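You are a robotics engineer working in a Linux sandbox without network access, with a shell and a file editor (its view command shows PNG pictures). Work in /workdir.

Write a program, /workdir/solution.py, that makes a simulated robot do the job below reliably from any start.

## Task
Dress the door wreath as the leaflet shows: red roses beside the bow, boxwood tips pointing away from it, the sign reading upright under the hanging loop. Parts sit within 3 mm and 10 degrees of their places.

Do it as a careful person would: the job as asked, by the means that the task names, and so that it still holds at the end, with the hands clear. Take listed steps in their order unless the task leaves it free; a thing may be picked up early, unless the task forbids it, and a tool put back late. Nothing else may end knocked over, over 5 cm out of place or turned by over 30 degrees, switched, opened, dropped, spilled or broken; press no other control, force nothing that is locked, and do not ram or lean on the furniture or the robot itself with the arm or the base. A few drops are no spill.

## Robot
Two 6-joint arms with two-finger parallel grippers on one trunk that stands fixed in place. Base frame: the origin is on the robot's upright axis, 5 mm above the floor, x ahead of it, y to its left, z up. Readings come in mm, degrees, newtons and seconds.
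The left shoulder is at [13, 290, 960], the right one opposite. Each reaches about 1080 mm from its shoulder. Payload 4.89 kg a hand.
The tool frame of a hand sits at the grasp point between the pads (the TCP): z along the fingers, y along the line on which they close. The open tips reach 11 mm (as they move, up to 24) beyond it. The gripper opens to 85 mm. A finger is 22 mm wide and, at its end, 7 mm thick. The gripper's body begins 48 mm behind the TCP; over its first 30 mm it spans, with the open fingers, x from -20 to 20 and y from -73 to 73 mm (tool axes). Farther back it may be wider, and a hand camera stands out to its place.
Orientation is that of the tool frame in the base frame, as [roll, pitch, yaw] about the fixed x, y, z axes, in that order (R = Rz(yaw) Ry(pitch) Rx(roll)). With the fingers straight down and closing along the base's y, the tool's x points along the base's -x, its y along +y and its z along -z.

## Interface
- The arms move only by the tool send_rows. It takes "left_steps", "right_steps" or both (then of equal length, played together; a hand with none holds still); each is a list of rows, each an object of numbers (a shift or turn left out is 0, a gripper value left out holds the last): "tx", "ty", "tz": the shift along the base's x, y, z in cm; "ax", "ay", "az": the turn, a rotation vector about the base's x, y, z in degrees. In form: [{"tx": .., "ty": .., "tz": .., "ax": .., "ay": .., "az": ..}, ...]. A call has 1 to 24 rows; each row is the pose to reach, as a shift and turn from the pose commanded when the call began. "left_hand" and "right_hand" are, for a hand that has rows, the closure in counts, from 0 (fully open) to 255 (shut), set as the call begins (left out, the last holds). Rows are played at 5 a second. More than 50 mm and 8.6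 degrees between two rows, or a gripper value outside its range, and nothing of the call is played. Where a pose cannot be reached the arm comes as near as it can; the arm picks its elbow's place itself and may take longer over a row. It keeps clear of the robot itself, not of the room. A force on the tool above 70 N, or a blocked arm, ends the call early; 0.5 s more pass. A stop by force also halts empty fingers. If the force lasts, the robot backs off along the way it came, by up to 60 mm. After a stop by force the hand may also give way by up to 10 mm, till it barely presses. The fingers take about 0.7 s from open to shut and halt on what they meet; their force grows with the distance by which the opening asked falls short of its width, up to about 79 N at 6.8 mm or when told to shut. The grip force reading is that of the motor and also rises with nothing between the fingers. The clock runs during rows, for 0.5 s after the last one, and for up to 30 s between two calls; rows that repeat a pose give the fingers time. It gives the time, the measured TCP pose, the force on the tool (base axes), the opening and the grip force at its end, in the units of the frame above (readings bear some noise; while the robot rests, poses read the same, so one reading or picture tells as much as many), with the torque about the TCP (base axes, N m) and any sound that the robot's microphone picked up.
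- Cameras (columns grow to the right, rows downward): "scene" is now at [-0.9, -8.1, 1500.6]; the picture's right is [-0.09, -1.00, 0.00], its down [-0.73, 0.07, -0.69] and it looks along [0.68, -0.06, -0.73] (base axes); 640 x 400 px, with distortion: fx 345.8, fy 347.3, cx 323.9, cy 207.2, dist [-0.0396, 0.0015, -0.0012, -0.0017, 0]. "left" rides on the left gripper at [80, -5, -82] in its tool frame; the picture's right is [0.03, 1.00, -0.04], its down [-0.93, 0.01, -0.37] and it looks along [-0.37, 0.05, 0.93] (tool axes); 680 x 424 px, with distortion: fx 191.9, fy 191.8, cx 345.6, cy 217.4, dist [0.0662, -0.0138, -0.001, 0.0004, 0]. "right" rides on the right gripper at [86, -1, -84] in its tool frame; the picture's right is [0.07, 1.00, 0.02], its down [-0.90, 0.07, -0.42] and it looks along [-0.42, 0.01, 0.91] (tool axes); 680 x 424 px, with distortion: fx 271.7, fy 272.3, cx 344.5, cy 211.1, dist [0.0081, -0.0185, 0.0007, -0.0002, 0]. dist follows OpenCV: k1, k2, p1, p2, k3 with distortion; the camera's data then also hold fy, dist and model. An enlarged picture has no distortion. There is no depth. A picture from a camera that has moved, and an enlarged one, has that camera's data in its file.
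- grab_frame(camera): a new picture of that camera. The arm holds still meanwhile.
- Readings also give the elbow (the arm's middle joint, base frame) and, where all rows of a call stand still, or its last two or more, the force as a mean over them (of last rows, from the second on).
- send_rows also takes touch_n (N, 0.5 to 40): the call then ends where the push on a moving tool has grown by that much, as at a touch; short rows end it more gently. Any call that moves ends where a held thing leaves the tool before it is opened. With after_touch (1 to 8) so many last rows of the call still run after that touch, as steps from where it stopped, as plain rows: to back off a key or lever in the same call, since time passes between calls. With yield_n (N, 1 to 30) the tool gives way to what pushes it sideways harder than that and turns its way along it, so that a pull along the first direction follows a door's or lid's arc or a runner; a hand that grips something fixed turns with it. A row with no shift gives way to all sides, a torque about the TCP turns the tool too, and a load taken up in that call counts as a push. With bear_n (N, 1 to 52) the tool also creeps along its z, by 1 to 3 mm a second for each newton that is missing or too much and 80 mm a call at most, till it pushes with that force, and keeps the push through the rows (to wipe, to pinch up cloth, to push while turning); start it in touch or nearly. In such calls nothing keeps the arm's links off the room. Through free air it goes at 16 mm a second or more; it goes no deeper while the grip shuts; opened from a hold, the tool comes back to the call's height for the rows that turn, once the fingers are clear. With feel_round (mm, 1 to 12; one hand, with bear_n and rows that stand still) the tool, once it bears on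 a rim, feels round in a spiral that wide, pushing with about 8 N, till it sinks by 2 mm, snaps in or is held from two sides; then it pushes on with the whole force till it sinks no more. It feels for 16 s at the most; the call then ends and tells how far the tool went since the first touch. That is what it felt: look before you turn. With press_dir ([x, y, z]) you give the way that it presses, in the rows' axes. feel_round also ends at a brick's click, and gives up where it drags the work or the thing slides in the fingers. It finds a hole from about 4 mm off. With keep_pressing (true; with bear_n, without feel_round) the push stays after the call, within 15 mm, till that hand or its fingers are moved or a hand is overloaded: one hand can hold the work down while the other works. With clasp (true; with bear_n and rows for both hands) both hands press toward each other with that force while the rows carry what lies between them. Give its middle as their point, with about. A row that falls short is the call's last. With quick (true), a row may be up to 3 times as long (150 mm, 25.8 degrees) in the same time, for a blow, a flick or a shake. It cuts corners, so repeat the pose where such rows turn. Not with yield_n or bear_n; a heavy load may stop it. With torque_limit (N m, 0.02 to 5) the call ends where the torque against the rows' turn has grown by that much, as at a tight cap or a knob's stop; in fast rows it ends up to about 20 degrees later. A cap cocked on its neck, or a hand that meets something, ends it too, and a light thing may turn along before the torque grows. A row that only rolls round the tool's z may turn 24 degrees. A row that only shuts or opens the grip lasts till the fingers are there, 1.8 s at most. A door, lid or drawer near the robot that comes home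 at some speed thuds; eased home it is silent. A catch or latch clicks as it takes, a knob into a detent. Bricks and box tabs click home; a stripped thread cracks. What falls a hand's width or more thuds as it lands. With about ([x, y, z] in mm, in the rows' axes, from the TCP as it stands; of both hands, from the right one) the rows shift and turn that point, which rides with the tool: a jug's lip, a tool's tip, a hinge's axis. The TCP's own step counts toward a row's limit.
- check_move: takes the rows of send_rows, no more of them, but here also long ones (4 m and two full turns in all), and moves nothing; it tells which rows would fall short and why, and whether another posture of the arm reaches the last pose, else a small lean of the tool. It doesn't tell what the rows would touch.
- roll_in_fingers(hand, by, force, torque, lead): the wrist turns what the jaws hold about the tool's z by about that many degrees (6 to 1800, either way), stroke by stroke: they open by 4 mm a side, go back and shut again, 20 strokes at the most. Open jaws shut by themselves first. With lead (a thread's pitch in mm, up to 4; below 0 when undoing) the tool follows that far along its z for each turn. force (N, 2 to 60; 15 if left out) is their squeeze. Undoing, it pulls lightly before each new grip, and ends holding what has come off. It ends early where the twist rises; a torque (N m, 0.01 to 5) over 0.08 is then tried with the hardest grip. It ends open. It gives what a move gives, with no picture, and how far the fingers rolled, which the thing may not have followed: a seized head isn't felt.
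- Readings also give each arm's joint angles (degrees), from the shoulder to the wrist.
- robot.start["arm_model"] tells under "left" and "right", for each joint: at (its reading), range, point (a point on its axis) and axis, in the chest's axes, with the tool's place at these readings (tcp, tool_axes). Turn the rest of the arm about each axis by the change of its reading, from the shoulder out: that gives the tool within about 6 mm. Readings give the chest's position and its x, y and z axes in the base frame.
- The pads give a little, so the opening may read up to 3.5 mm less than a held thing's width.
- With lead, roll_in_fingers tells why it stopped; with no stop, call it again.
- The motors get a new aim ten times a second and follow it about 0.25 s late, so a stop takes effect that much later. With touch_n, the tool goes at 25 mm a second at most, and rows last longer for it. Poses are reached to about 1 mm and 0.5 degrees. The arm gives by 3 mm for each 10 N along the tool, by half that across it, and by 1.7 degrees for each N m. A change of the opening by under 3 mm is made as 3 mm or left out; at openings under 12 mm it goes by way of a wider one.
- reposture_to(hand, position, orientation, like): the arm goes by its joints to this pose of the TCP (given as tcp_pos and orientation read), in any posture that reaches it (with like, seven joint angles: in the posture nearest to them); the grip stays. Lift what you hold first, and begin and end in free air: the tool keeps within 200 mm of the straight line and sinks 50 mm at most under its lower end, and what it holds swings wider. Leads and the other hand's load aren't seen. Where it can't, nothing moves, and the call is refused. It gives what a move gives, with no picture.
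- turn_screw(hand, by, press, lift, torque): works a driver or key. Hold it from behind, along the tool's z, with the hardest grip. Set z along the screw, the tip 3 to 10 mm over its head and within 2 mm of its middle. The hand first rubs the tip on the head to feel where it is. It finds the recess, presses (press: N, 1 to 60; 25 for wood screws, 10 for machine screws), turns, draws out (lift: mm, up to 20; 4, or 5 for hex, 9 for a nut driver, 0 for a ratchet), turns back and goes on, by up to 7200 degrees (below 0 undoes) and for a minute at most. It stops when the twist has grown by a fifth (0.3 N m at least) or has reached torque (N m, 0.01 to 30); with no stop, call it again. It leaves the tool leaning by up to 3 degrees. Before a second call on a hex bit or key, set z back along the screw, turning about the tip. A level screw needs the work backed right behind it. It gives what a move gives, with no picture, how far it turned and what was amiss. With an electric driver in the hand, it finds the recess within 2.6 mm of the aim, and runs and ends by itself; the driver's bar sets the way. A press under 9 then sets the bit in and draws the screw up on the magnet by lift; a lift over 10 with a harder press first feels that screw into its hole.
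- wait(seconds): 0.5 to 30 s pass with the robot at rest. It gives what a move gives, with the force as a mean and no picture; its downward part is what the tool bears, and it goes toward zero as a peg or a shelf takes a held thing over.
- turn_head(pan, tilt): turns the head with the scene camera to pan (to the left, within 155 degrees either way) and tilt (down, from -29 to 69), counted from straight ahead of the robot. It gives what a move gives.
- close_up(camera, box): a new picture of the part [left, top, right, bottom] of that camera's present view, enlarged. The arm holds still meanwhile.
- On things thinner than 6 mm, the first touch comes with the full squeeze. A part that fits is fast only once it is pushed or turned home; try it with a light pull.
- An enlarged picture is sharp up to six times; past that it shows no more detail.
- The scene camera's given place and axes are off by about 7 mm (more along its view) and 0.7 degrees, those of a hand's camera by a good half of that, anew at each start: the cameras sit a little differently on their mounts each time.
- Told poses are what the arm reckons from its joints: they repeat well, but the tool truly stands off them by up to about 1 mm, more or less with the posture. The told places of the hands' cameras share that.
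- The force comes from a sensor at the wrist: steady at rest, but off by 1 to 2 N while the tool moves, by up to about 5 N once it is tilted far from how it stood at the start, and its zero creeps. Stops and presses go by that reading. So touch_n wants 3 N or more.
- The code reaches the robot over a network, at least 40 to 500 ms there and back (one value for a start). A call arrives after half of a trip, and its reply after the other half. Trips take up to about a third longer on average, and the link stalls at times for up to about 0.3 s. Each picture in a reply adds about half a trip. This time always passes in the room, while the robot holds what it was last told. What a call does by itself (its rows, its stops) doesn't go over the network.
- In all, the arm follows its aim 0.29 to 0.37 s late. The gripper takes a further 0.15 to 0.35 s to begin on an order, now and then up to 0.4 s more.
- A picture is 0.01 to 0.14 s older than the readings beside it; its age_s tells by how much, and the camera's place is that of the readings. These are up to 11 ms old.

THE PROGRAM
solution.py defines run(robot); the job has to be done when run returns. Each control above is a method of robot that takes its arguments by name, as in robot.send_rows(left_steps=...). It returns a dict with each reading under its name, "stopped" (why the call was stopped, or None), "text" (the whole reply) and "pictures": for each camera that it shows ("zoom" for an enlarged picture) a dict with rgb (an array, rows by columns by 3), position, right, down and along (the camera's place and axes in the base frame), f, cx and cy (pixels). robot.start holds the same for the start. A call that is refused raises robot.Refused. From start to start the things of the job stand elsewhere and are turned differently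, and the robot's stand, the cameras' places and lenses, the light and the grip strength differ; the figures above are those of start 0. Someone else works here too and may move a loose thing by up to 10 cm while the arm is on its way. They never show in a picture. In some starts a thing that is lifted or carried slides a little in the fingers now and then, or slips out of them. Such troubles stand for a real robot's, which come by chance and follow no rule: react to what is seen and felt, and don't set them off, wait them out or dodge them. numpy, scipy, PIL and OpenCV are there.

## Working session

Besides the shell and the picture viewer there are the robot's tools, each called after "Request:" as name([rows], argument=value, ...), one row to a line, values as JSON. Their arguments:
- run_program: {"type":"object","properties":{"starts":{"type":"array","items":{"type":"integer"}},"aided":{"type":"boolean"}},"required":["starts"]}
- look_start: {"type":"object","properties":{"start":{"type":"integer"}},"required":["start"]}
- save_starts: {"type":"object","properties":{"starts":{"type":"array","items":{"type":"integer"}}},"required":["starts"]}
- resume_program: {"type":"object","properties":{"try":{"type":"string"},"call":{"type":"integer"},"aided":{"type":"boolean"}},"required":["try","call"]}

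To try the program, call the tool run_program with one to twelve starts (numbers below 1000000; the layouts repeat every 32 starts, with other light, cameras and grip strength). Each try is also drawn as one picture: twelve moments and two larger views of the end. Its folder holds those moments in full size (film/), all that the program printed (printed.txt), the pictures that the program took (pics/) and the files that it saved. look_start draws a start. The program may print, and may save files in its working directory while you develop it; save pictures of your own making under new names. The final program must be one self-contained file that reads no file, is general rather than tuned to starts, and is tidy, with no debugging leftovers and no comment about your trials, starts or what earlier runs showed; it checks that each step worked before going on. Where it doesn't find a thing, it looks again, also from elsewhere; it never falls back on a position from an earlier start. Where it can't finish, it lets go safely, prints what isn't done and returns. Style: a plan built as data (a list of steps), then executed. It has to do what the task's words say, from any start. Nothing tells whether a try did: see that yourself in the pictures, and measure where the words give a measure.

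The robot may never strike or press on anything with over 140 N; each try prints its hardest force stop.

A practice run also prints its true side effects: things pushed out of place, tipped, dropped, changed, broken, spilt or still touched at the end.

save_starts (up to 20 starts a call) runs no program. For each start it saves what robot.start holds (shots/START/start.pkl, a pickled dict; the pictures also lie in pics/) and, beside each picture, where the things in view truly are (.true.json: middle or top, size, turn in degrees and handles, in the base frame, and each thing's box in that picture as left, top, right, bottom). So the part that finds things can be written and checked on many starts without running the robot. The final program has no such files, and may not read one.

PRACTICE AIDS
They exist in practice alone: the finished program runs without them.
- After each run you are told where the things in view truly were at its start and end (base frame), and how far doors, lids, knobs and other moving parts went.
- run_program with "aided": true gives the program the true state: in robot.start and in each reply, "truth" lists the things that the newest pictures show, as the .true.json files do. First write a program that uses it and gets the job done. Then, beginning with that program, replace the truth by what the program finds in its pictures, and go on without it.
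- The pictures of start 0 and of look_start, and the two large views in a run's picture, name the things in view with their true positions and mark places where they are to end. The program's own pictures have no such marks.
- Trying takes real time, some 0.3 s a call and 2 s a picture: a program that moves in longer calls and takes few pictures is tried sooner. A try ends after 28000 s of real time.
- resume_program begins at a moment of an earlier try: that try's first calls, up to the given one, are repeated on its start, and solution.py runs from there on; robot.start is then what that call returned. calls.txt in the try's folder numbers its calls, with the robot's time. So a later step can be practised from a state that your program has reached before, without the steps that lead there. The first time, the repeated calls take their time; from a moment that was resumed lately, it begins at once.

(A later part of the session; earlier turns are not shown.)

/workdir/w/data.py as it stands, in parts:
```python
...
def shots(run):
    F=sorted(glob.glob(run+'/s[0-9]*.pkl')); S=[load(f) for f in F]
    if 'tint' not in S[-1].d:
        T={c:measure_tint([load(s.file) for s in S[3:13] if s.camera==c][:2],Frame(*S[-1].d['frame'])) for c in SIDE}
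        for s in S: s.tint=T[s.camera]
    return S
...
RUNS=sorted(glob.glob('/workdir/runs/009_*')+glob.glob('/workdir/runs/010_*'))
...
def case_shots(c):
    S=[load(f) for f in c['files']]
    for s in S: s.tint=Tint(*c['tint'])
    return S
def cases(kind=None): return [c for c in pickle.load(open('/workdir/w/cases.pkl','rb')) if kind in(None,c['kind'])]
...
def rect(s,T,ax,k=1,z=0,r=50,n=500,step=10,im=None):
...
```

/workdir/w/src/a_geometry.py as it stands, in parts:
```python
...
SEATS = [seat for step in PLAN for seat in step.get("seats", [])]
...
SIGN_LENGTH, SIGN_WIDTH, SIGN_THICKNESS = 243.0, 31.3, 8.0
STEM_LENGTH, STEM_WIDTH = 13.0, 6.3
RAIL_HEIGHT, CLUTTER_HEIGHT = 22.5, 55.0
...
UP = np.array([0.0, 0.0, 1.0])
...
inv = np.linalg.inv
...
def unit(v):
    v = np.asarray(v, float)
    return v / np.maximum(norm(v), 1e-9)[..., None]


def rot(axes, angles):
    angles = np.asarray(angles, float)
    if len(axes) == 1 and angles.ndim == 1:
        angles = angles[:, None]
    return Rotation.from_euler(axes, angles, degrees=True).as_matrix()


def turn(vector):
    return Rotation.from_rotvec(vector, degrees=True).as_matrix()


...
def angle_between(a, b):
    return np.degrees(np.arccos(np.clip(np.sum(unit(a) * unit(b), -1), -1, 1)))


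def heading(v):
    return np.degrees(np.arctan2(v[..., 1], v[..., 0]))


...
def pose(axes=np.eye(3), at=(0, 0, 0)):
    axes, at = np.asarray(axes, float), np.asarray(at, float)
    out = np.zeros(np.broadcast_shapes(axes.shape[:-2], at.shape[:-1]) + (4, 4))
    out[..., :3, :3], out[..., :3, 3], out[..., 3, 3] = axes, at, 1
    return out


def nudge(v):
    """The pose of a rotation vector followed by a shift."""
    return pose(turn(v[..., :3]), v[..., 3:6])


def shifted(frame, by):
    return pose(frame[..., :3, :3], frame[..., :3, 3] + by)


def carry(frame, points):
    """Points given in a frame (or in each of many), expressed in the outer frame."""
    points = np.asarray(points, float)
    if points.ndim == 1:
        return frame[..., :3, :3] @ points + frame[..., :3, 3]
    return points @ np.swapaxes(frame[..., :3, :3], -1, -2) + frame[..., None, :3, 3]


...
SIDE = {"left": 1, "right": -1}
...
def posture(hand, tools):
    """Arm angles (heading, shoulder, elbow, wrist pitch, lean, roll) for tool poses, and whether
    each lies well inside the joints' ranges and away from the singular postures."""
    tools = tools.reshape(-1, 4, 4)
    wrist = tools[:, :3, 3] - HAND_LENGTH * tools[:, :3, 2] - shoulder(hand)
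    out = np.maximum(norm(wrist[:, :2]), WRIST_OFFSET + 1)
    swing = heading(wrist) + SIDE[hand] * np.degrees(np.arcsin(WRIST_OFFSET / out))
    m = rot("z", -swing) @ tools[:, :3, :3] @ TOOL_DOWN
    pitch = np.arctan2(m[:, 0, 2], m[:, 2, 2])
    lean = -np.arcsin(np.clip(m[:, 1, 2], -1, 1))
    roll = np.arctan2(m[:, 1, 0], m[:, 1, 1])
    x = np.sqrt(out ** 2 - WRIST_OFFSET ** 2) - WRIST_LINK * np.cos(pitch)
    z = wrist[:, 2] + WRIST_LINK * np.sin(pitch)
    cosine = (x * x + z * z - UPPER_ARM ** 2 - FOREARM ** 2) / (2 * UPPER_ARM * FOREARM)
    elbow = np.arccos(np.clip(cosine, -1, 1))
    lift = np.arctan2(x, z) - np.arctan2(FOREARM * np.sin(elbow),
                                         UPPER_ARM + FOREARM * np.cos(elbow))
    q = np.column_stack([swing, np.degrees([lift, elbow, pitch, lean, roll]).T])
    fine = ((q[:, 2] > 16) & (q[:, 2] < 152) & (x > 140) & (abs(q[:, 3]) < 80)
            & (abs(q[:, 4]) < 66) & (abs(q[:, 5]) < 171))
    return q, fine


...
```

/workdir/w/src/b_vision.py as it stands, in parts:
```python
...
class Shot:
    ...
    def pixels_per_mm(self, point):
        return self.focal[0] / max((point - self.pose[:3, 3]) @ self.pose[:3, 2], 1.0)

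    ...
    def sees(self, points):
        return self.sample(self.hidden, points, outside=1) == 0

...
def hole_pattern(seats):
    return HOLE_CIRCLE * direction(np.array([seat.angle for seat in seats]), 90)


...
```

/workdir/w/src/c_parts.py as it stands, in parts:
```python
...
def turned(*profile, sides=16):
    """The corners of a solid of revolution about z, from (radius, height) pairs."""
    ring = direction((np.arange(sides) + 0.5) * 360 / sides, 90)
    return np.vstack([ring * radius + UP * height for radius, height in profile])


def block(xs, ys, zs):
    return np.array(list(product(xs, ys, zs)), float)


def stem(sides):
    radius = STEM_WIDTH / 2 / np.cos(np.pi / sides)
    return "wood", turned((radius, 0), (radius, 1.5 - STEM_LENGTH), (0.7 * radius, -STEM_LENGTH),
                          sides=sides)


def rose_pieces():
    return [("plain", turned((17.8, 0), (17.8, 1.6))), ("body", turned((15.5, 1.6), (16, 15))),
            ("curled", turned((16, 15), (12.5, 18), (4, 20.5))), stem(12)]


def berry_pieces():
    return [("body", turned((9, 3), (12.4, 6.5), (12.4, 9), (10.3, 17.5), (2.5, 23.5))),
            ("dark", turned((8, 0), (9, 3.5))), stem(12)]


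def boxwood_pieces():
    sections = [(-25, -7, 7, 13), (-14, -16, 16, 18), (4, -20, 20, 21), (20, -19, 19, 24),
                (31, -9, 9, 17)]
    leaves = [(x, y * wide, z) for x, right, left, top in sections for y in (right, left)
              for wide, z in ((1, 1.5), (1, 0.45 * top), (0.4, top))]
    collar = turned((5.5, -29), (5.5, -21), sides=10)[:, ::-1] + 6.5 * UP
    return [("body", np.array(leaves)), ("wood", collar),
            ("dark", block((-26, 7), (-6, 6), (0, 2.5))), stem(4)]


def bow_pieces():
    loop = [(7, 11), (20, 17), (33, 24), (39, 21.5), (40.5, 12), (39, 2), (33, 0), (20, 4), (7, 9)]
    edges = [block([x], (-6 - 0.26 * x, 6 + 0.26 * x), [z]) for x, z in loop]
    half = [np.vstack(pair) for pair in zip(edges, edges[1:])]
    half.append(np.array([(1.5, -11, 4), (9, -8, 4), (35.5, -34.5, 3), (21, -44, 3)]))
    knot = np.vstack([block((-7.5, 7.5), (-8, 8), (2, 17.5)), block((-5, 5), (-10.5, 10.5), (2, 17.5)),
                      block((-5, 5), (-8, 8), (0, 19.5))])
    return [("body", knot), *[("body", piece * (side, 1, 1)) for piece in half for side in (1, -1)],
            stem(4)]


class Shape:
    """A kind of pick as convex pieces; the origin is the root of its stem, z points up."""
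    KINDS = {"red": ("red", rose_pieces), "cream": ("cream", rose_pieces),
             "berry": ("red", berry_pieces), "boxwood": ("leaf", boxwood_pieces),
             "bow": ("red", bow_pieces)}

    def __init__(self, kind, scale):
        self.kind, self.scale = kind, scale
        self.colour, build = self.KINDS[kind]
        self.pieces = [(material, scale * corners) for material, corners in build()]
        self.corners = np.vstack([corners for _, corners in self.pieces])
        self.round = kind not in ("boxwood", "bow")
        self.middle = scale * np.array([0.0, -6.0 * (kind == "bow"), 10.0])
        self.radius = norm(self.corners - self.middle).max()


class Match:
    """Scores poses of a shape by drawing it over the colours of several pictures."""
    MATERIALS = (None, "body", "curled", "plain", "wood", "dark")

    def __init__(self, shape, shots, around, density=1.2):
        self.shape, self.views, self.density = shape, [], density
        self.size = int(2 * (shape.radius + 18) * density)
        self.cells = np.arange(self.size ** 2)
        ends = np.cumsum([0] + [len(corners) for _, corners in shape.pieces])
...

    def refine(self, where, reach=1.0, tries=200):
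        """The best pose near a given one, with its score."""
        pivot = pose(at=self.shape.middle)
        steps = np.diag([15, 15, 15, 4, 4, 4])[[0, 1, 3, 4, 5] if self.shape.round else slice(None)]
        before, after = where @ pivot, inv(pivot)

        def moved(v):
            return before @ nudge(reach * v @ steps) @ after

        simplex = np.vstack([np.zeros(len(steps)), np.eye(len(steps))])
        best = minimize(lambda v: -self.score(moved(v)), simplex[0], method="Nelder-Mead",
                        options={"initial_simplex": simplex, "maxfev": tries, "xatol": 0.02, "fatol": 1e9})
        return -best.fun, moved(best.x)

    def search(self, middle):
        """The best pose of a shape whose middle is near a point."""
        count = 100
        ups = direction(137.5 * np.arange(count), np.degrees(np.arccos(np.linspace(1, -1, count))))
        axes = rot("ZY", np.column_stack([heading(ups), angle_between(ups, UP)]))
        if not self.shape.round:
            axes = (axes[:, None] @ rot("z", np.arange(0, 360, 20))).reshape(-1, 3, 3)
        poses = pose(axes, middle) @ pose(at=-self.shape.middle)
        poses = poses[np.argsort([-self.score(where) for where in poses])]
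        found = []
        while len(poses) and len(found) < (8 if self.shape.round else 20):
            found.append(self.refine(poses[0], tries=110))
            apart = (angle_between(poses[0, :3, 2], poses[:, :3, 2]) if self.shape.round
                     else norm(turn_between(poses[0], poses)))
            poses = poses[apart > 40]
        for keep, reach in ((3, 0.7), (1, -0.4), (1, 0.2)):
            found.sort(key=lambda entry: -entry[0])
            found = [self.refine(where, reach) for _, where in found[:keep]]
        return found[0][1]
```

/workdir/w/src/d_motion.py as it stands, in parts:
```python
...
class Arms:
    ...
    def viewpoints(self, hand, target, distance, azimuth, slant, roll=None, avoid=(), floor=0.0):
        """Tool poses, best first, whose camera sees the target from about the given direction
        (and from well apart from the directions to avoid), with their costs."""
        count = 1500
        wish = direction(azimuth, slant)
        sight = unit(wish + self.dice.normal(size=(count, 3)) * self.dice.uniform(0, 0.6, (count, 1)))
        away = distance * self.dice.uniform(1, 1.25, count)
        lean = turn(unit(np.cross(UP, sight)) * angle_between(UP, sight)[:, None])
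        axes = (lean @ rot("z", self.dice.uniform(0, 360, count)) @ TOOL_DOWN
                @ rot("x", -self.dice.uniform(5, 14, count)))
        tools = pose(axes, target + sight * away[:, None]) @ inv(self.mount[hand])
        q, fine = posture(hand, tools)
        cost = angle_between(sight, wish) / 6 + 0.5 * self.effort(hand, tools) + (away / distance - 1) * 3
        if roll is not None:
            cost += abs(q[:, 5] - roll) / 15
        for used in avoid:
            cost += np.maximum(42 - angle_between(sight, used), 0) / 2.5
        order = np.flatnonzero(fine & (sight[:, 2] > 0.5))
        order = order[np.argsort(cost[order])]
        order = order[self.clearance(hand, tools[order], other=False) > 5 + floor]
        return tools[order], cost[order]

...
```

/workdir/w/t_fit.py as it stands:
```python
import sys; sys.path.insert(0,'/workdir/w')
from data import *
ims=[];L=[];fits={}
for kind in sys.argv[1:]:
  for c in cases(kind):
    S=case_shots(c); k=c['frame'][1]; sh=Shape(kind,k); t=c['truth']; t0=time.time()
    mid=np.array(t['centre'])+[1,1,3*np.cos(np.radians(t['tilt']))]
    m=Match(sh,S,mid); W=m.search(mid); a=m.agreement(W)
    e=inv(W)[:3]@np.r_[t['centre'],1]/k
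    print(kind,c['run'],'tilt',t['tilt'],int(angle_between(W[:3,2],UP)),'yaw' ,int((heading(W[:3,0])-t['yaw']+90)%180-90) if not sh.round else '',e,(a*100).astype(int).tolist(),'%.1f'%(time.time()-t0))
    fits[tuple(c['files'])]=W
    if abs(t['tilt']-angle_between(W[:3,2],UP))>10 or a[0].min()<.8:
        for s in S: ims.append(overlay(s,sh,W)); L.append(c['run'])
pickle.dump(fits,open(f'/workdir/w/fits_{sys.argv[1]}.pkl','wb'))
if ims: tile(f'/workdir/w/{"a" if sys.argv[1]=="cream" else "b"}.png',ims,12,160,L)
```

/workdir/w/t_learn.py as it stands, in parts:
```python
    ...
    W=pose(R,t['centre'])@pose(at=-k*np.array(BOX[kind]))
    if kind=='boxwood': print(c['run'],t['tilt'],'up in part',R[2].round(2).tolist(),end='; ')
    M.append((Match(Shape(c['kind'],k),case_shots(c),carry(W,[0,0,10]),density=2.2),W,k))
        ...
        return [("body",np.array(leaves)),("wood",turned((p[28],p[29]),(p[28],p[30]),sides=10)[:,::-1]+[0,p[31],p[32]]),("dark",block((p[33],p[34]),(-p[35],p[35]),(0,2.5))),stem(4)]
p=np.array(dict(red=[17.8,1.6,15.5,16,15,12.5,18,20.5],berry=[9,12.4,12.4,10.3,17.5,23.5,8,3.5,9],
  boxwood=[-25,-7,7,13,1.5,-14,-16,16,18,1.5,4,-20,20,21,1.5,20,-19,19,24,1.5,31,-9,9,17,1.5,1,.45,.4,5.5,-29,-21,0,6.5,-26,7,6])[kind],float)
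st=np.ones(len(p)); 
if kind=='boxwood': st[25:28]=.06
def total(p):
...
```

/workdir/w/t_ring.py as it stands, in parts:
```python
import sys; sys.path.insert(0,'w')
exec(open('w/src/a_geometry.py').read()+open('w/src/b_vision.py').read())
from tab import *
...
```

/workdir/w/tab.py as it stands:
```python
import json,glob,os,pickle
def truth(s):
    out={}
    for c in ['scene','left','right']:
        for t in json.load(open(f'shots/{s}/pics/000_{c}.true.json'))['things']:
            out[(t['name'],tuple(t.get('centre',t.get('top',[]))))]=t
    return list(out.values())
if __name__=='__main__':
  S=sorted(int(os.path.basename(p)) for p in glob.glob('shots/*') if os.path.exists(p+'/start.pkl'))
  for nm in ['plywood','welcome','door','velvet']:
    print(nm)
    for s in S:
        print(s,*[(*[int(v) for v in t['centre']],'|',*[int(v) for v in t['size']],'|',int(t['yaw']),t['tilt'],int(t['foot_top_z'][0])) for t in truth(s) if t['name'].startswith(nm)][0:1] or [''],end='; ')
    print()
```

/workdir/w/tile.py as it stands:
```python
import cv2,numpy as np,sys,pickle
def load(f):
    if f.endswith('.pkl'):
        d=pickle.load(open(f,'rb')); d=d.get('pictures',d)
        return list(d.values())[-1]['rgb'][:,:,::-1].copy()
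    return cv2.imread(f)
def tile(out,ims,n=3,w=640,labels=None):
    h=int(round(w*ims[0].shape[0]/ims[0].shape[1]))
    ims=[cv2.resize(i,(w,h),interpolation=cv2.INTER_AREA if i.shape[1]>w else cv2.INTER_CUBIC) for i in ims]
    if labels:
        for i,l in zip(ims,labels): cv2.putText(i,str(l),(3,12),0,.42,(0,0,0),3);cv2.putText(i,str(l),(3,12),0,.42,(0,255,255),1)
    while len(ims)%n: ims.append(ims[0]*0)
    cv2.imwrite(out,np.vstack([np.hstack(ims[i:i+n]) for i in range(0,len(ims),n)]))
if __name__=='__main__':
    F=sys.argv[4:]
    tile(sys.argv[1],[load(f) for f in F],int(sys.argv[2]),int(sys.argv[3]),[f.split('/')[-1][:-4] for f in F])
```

View /workdir/w/a.png

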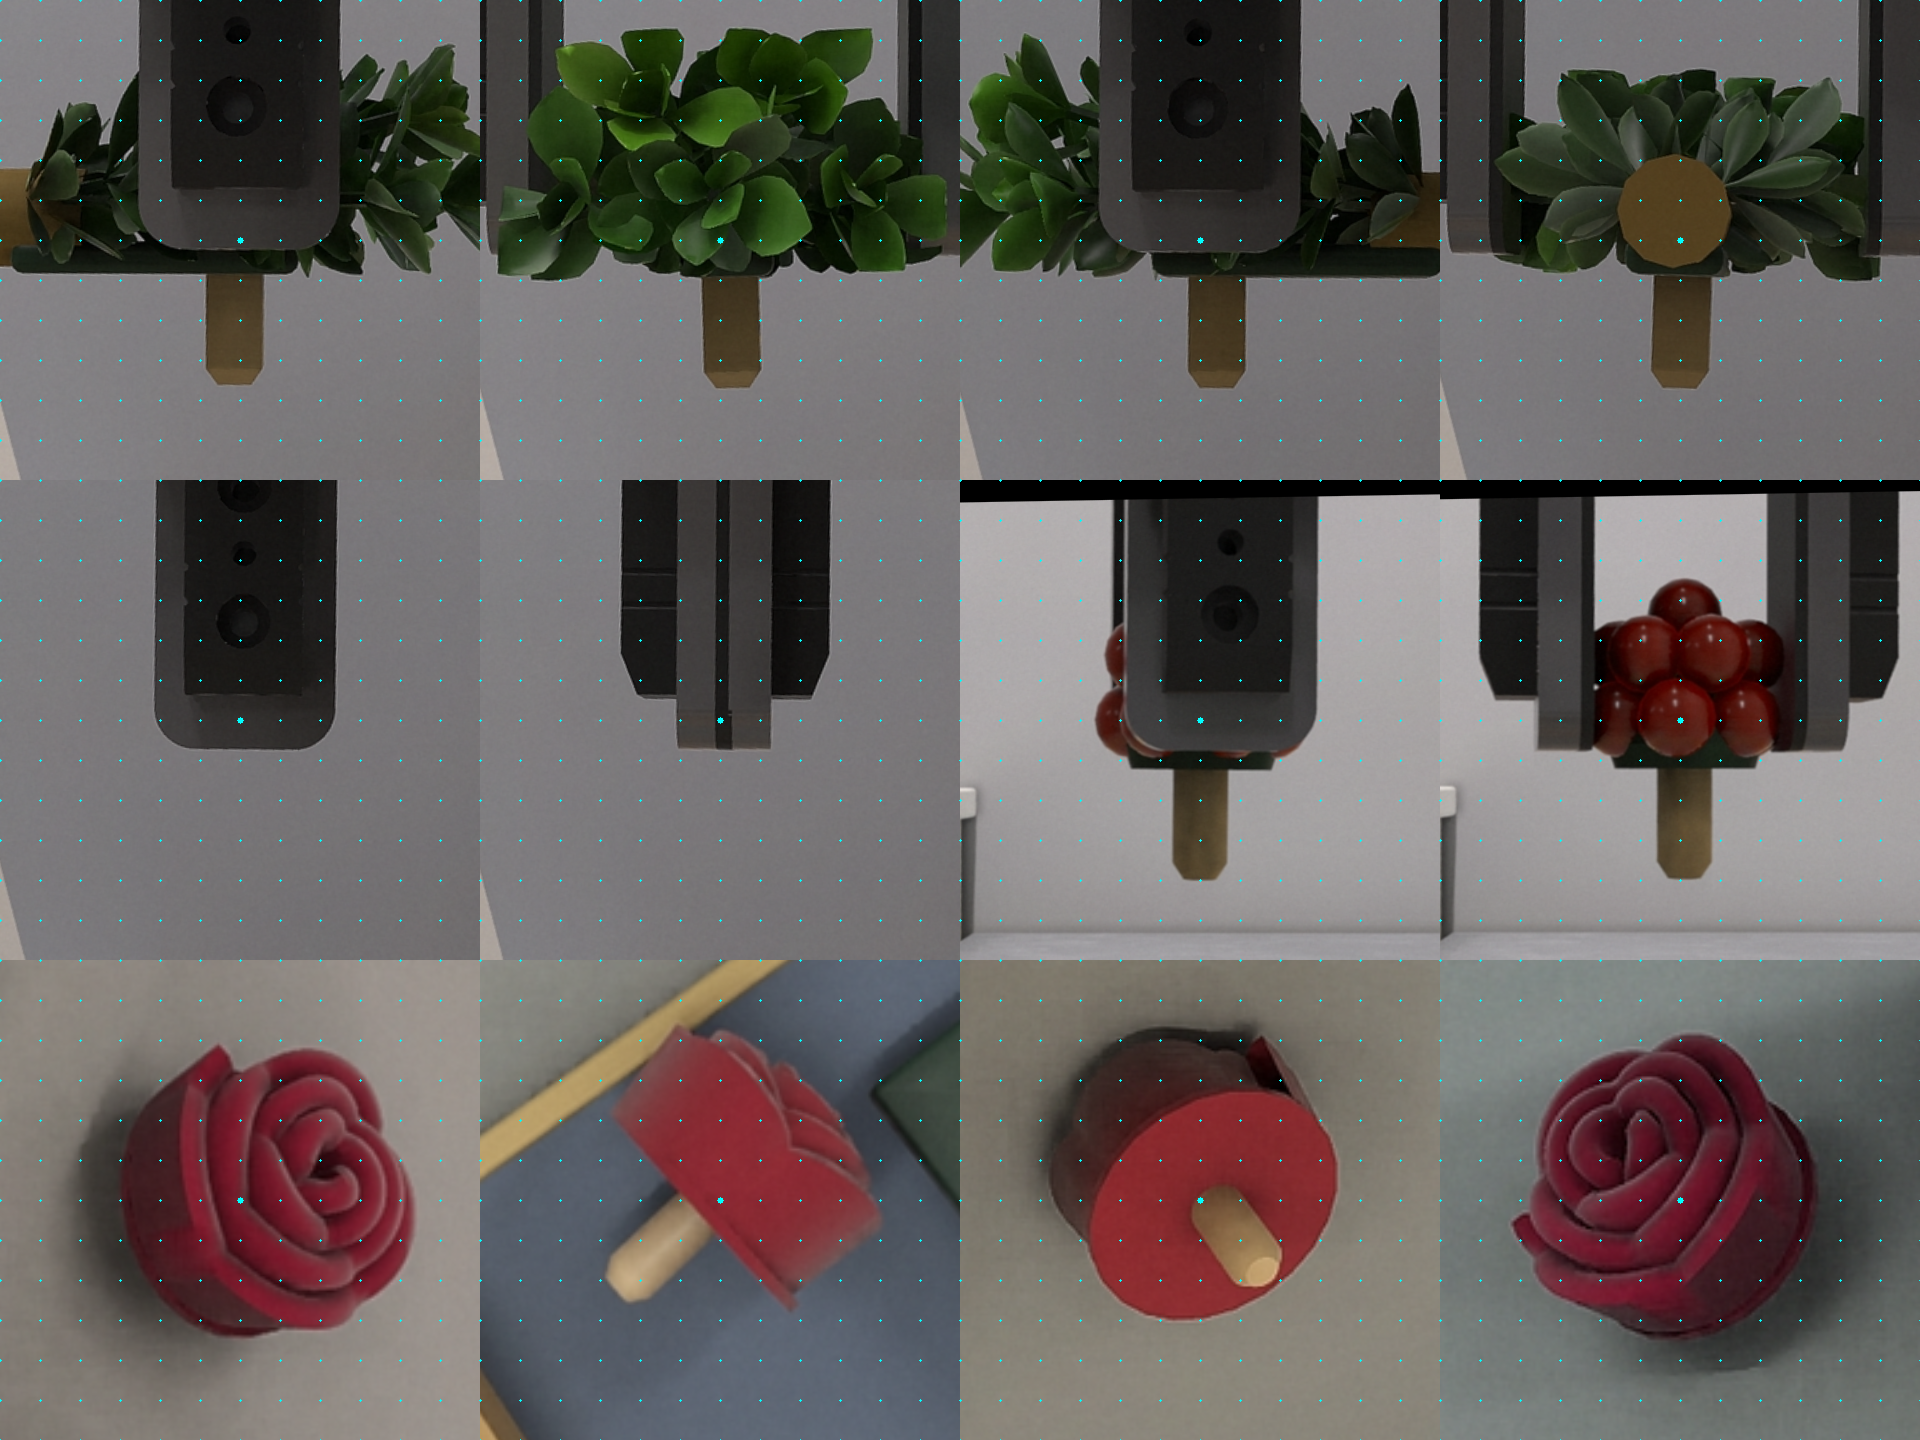

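```bash
cd /workdir; python3 - <<'E'
import re
p='w/src/a_geometry.py'; s=open(p).read()
s=s.replace("STEM_LENGTH, STEM_WIDTH = 13.0, 6.3","STEM_LENGTH, STEM_WIDTH = 13.9, 6.9"); open(p,'w').write(s)
p='w/src/c_parts.py'; s=open(p).read()
a=s.index('def stem('); b=s.index('def bow_pieces')
s=s[:a]+'''def stem(sides):
    radius = STEM_WIDTH / 2 / np.cos(np.pi / sides)
    return "wood", turned((radius, 0), (radius, 2 - STEM_LENGTH), (0.62 * radius, -STEM_LENGTH),
                          sides=sides)


def rose_pieces():
    return [("plain", turned((15.8, 0), (15.8, 1.2))), ("body", turned((15.5, 1.2), (17, 14))),
            ("curled", turned((17, 14), (14, 17), (4, 20))), stem(16)]


def berry_pieces():
    return [("body", turned((10, 2.5), (12.4, 6), (12.4, 9), (11.3, 16), (2.5, 22.5))),
            ("dark", turned((8.5, 0), (9.2, 2.5))), stem(16)]


def boxwood_pieces():
    sections = [(-22, 11, 17), (-8, 18, 20), (8, 20, 22), (25, 19, 25), (32, 5, 15)]
    leaves = [(x, side * half * wide, z) for x, half, top in sections for side in (1, -1)
              for wide, z in ((0.9, 2), (1, 0.6 * top), (0.55, top))]
    collar = turned((6, -29.5), (6, -21), sides=10)[:, ::-1] + 7.5 * UP
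    return [("body", np.array(leaves)), ("wood", collar),
            ("dark", block((-27, 7), (-5.5, 5.5), (0, 3))), stem(4)]


'''+s[b:]
open(p,'w').write(s)
p='w/data.py'; s=open(p).read()
s=re.sub(r"BOX=dict.*","BOX=dict(red=(0,0,3),cream=(0,0,3),berry=(0,0,4.7),boxwood=(1.5,0,5.5),bow=(0,-14,5))",s); open(p,'w').write(s)
p='w/t_learn.py'; s=open(p).read()
a=s.index("        sec=np"); b=s.index("p=np.array(dict")
s=s[:a]+'''        sec=np.reshape(p[:24],(4,6))
        leaves=[(x,y*w,z) for x,r,l,top,lo,foot in sec for y in(r,l) for w,z in((foot,lo),(1,p[24]*top),(p[25],top))]
        return [("body",np.array(leaves+leaves[:6]))]+boxwood_pieces()[1:]
'''+s[b:]
s=re.sub(r"boxwood=\[-25.*?\]\)","boxwood=[-22,-11,11,17,4,.6, -8,-18,18,20,2,.8, 24,-20,20,25,2,.9, 32,-6,6,15,2,.9, .55,.55])",s)
s=s.replace("st[25:28]=.06","st[[5,11,17,23,24,25]]=.06").replace("    if kind=='boxwood': print","    if 0: print")
open(p,'w').write(s)
E
export OMP_NUM_THREADS=1 OPENBLAS_NUM_THREADS=1; python3 w/t_fit.py cream red berry > /tmp/o1 & python3 w/t_fit.py boxwood bow >/tmp/o2;python3 w/t_learn.py boxwood; wait; cat /tmp/o1 /tmp/o2| awk '{printf "%s %s %s/%s; ", substr($1,1,3),$2,$4,$5}'
```

```text
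411398.97
boxwood 421446.38 [-21.5, -12.0, 11.75, 17.0, 10.0, 0.6, -9.5, -18.0, 21.0, 20.0, 3.25, 0.76, 25.0, -22.0, 20.25, 26.0, 1.25, 0.92, 33.0, -5.0, 3.0, 14.0, 5.0, 0.84, 0.57, 0.58]
cre 18 74/73; cre 27 89/88; cre 32 0/4; cre t1 0/7; cre 14 0/6; cre 19 0/5; cre t2 180/177; cre 20 0/6; cre 24 0/6; cre 25 35/36; cre 28 0/4; cre 39 0/4; cre t5 0/6; cre t6 0/5; cre 63 0/6; red 18 0/3; red 27 180/177; red 32 131/130; red t1 0/9; red 14 0/7; red 19 0/5; red t2 42/42; red 20 0/4; red 24 90/89; red 25 0/4; red 28 0/6; red 39 0/6; red t5 0/6; red t6 180/177; red 63 34/31; ber 18 0/33; ber 27 109/106; ber 32 0/0; ber t1 0/36; ber 14 0/1; ber 19 0/28; ber t2 0/2; ber 20 0/32; ber 24 0/3; ber 25 139/136; ber 28 90/89; ber 39 90/88; ber t5 144/143; ber t6 0/4; ber 63 139/136; box 18 24/22; box 27 7/9; box 32 36/32; box t1 90/92; box 14 90/93; box 19 36/37; box t2 24/20; box 20 90/90; box 24 90/89; box 25 35/30; box 28 24/22; box 39 90/88; box 39 90/89; box t5 39/41; box t6 90/90; box 63 90/87; box 63 90/86; bow 18 28/29; bow 27 90/89; bow 32 0/1; bow t1 0/1; bow 14 37/38; bow 19 41/43; bow t2 0/0; bow 20 0/1; bow 24 0/1; bow 25 0/1; bow 28 0/1; bow 39 0/1; bow t5 22/23; bow t6 0/0; bow 63 19/20; 
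```

```bash
cd /workdir; python3 - <<'E'
p='w/src/c_parts.py'; s=open(p).read()
s=s.replace('''    sections = [(-22, 11, 17), (-8, 18, 20), (8, 20, 22), (25, 19, 25), (32, 5, 15)]
    leaves = [(x, side * half * wide, z) for x, half, top in sections for side in (1, -1)
              for wide, z in ((0.9, 2), (1, 0.6 * top), (0.55, top))]
''','''    sections = [(-21.5, -12, 12, 9, 17), (-9.5, -18, 21, 3, 20), (25, -22, 20, 1, 26),
                (33, -5, 3, 5, 14)]
    leaves = [(x, y * wide, z) for x, right, left, low, top in sections for y in (right, left)
              for wide, z in ((0.8 + x / 200, low), (1, 0.57 * top), (0.58, top))]
''')
a=s.index('    def refine('); b=s.index('    def search(')
s=s[:a]+'''    def refine(self, where, reach=1.0, tries=200, tilting=True):
        """The best pose near a given one, with its score."""
        pivot = pose(at=self.shape.middle)
        steps = np.diag([15, 15, 15, 4, 4, 4])[[tilting, tilting, not self.shape.round] + [True] * 3]
        before, after = where @ pivot, inv(pivot)
        score, v = climb(lambda v: self.score(before @ nudge(v) @ after), reach * steps, tries)
        return score, before @ nudge(v) @ after

'''+s[b:]
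s=s.replace('''class Match:''','''def climb(merit, steps, tries):
    """Maximise a function near zero; the rows of steps span the first trials."""
    simplex = np.vstack([np.zeros(len(steps)), np.eye(len(steps))])
    best = minimize(lambda v: -merit(v @ steps), simplex[0], method="Nelder-Mead", options={
        "initial_simplex": simplex, "maxfev": tries, "xatol": 0.02, "fatol": np.inf})
    return -best.fun, best.x @ steps


class Match:''')
s=s.replace('''        return found[0][1]
''','''        score, where = found[0]
        level = righted(where @ pose(at=self.shape.middle)) @ pose(at=-self.shape.middle)
        level_score, level = self.refine(level, 0.4, tilting=False)
        self.ratio = level_score / score
        return level if level_score > LEVEL_BONUS[self.shape.kind] * score else where
''')
s=s.replace("class Shape:","LEVEL_BONUS = dict(red=.98,cream=.98,berry=.95,boxwood=.99,bow=.99)\nclass Shape:")
open(p,'w').write(s)
p='w/src/a_geometry.py'; s=open(p).read()
s=s.replace('''def shifted(''','''def swing(a, b):
    """The least rotation that takes direction a to direction b."""
    axis = unit(np.cross(a, b) + np.cross(a, (1e-7, 2e-7, 0)))
    return turn(axis * angle_between(a, b)[..., None])


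def righted(frame):
    """A pose, turned about its origin till its z points up."""
    return pose(swing(frame[..., :3, 2], UP) @ frame[..., :3, :3], frame[..., :3, 3])


def shifted(''')
s=s.replace("    swing = heading(wrist)","    facing = heading(wrist)").replace('rot("z", -swing)','rot("z", -facing)').replace("np.column_stack([swing,","np.column_stack([facing,")
open(p,'w').write(s)
p='w/src/d_motion.py'; s=open(p).read()
s=s.replace('''        lean = turn(unit(np.cross(UP, sight)) * angle_between(UP, sight)[:, None])
        axes = (lean @''','''        axes = (swing(UP, sight) @'''); open(p,'w').write(s)
p='w/t_fit.py'; s=open(p).read()
s=s.replace("'yaw' ,","'%.3f'%m.ratio,"); open(p,'w').write(s)
E
export OMP_NUM_THREADS=1 OPENBLAS_NUM_THREADS=1; python3 w/t_fit.py cream red berry > /tmp/o1 & python3 w/t_fit.py boxwood bow >/tmp/o2; wait; cat /tmp/o1 /tmp/o2| awk '$4<50{printf "%s %s %s/%s %s; ", substr($1,1,3),$2,$4,$5,$6}'; grep box /tmp/o2 | head -8; grep ^red /tmp/o1 | head -5;  grep ^ber /tmp/o1 | head -5
```

```text
cre 32 0/0 0.991; cre t1 0/0 0.988; cre 14 0/0 0.991; cre 19 0/0 0.995; cre 20 0/0 0.992; cre 24 0/0 0.994; cre 25 35/36 0.879; cre 28 0/0 0.991; cre 39 0/0 0.992; cre t5 0/0 0.991; cre t6 0/0 0.994; cre 63 0/0 0.992; red 18 0/0 0.993; red t1 0/0 0.990; red 14 0/0 0.989; red 19 0/0 0.989; red t2 42/42 0.844; red 20 0/0 0.996; red 25 0/0 0.993; red 28 0/0 0.989; red 39 0/0 0.991; red t5 0/0 0.991; red 63 34/31 0.911; ber 18 0/0 0.979; ber 32 0/0 0.999; ber t1 0/0 0.979; ber 14 0/0 1.000; ber 19 0/0 0.965; ber t2 0/0 0.999; ber 20 0/0 0.984; ber 24 0/0 0.996; ber t6 0/0 0.994; box 18 24/22 0.884; box 27 7/8 0.981; box 32 36/34 0.726; box 19 36/41 0.894; box t2 24/21 0.823; box 25 35/32 0.731; box 28 24/22 0.860; box t5 39/43 0.795; bow 18 28/29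 0.694; bow 32 0/0 0.997; bow t1 0/0 0.996; bow 14 37/38 0.371; bow 19 41/43 0.501; bow t2 0/0 0.998; bow 20 0/0 0.996; bow 24 0/0 0.995; bow 25 0/0 0.995; bow 28 0/0 0.996; bow 39 0/0 1.000; bow t5 22/23 0.740; bow t6 0/0 0.999; bow 63 19/20 0.810; boxwood 18 tilt 24 22 0.884 1 [ 3.  -1.1  5. ] [[80, 93, 87], [5, 11, 7]] 0.9
boxwood 27 tilt 7 8 0.981 0 [1.2 0.9 6.3] [[88, 86, 85, 85], [9, 9, 13, 8]] 1.2
boxwood 32 tilt 36 34 0.726 0 [ 1.5 -1.3  5.6] [[88, 82, 92, 91], [10, 5, 9, 8]] 1.1
boxwood t1 tilt 90 91 0.642 -1 [1.7 0.6 6.5] [[87, 89, 85, 90], [5, 6, 3, 1]] 1.1
boxwood 14 tilt 90 93 0.560 0 [0.4 0.9 5.4] [[87, 84, 86, 84], [3, 3, 5, 0]] 1.1
boxwood 19 tilt 36 41 0.894 0 [ 1.6 -0.2  6.7] [[83, 83, 86, 86], [4, 13, 2, 4]] 1.1
boxwood t2 tilt 24 21 0.823 0 [ 1.  -0.5  5.5] [[85, 87, 89, 87], [9, 9, 11, 7]] 1.2
boxwood 20 tilt 90 90 0.540 0 [1.3 0.1 5.3] [[84, 84, 83, 86], [1, 1, 21, 2]] 1.1
red 18 tilt 0 0 0.993  [ 0.2 -0.5  2.9] [[97, 95, 97, 96], [0, 0, 0, 0]] 0.4
red 27 tilt 180 177 0.472  [ 0.4 -0.8  4.7] [[95, 91, 98], [2, 0, 0]] 0.3
red 32 tilt 131 130 0.455  [ 0.1 -0.4  3.6] [[94, 91, 94, 94], [0, 0, 0, 0]] 0.4
red t1 tilt 0 0 0.990  [-1.1 -0.3  2. ] [[97, 96, 96, 96], [0, 0, 0, 0]] 0.4
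red 14 tilt 0 0 0.989  [ 0.4 -0.4  3.5] [[96, 96, 96, 96], [0, 0, 0, 0]] 0.4
berry 18 tilt 0 0 0.979  [-0.7 -0.9  3.7] [[92, 89, 90, 98], [0, 0, 0, 0]] 0.4
berry 27 tilt 109 106 0.513  [-0.1 -0.   4.6] [[83, 85, 88, 85], [0, 0, 0, 0]] 0.4
berry 32 tilt 0 0 0.999  [-0.8  0.3  4.4] [[90, 88, 88, 98], [0, 0, 0, 0]] 0.4
berry t1 tilt 0 0 0.979  [0.6 0.2 3.8] [[88, 87, 87, 98], [0, 0, 0, 0]] 0.4
berry 14 tilt 0 0 1.000  [ 0.2 -0.1  5.5] [[89, 90, 90, 98], [0, 0, 0, 0]] 0.4
```

```bash
cd /workdir; python3 - <<'E'
import sys; sys.path.insert(0,'/workdir/w')
from data import *
# mean rectified pictures: pegs at several heights; sign
acc={}
for r in RUNS[::2]:
    S=shots(r); F,k=S[-1].d['frame']
    corr={c:[inv(s.told)@s.pose for s in S[13:] if s.camera==c][0] for c in SIDE}
    for s in S[3:13]:
        s.pose=s.told@corr[s.camera]
        for name,P in [(('peg',sg,z),[sg*107.7,7.5,z]) for sg in(1,-1) for z in(0,13,14.5)]+[(('hole',i,0),hole_pattern(SEATS)[i]) for i in(0,1,3,4,7,9)]:
            Q=carry(F,k*np.array(P))
            if s.sees(Q+block((-10,10),(-10,10),[0])).all() and s.pixels_per_mm(Q)>1.2: acc.setdefault(name,[]).append(rect(s,F@pose(at=k*np.array(P)),(0,1),k,r=10,n=200,step=2))
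tile('/workdir/w/a.png',[np.mean(v,0).astype(np.uint8) for _,v in sorted(acc.items())],6,240,[str(n) for n in sorted(acc)])
o=[]
for c in cases('sign'):
    t=c['truth']; k=c['frame'][1]
    for s in case_shots(c):
        im=rect(s,pose(rot('z',t['yaw']),t['centre']),(0,1),k,z=4,r=130,n=1300,step=400)[450:850]
        o.append(im)
a=cv2.imread('/workdir/w/a.png'); b=cv2.resize(np.vstack([np.hstack(o[0:2]),np.hstack(o[4:6])]),(1440,443))
cv2.imwrite('/workdir/w/a.png',np.vstack([a,b]))
E
```

```text
(no output)
```

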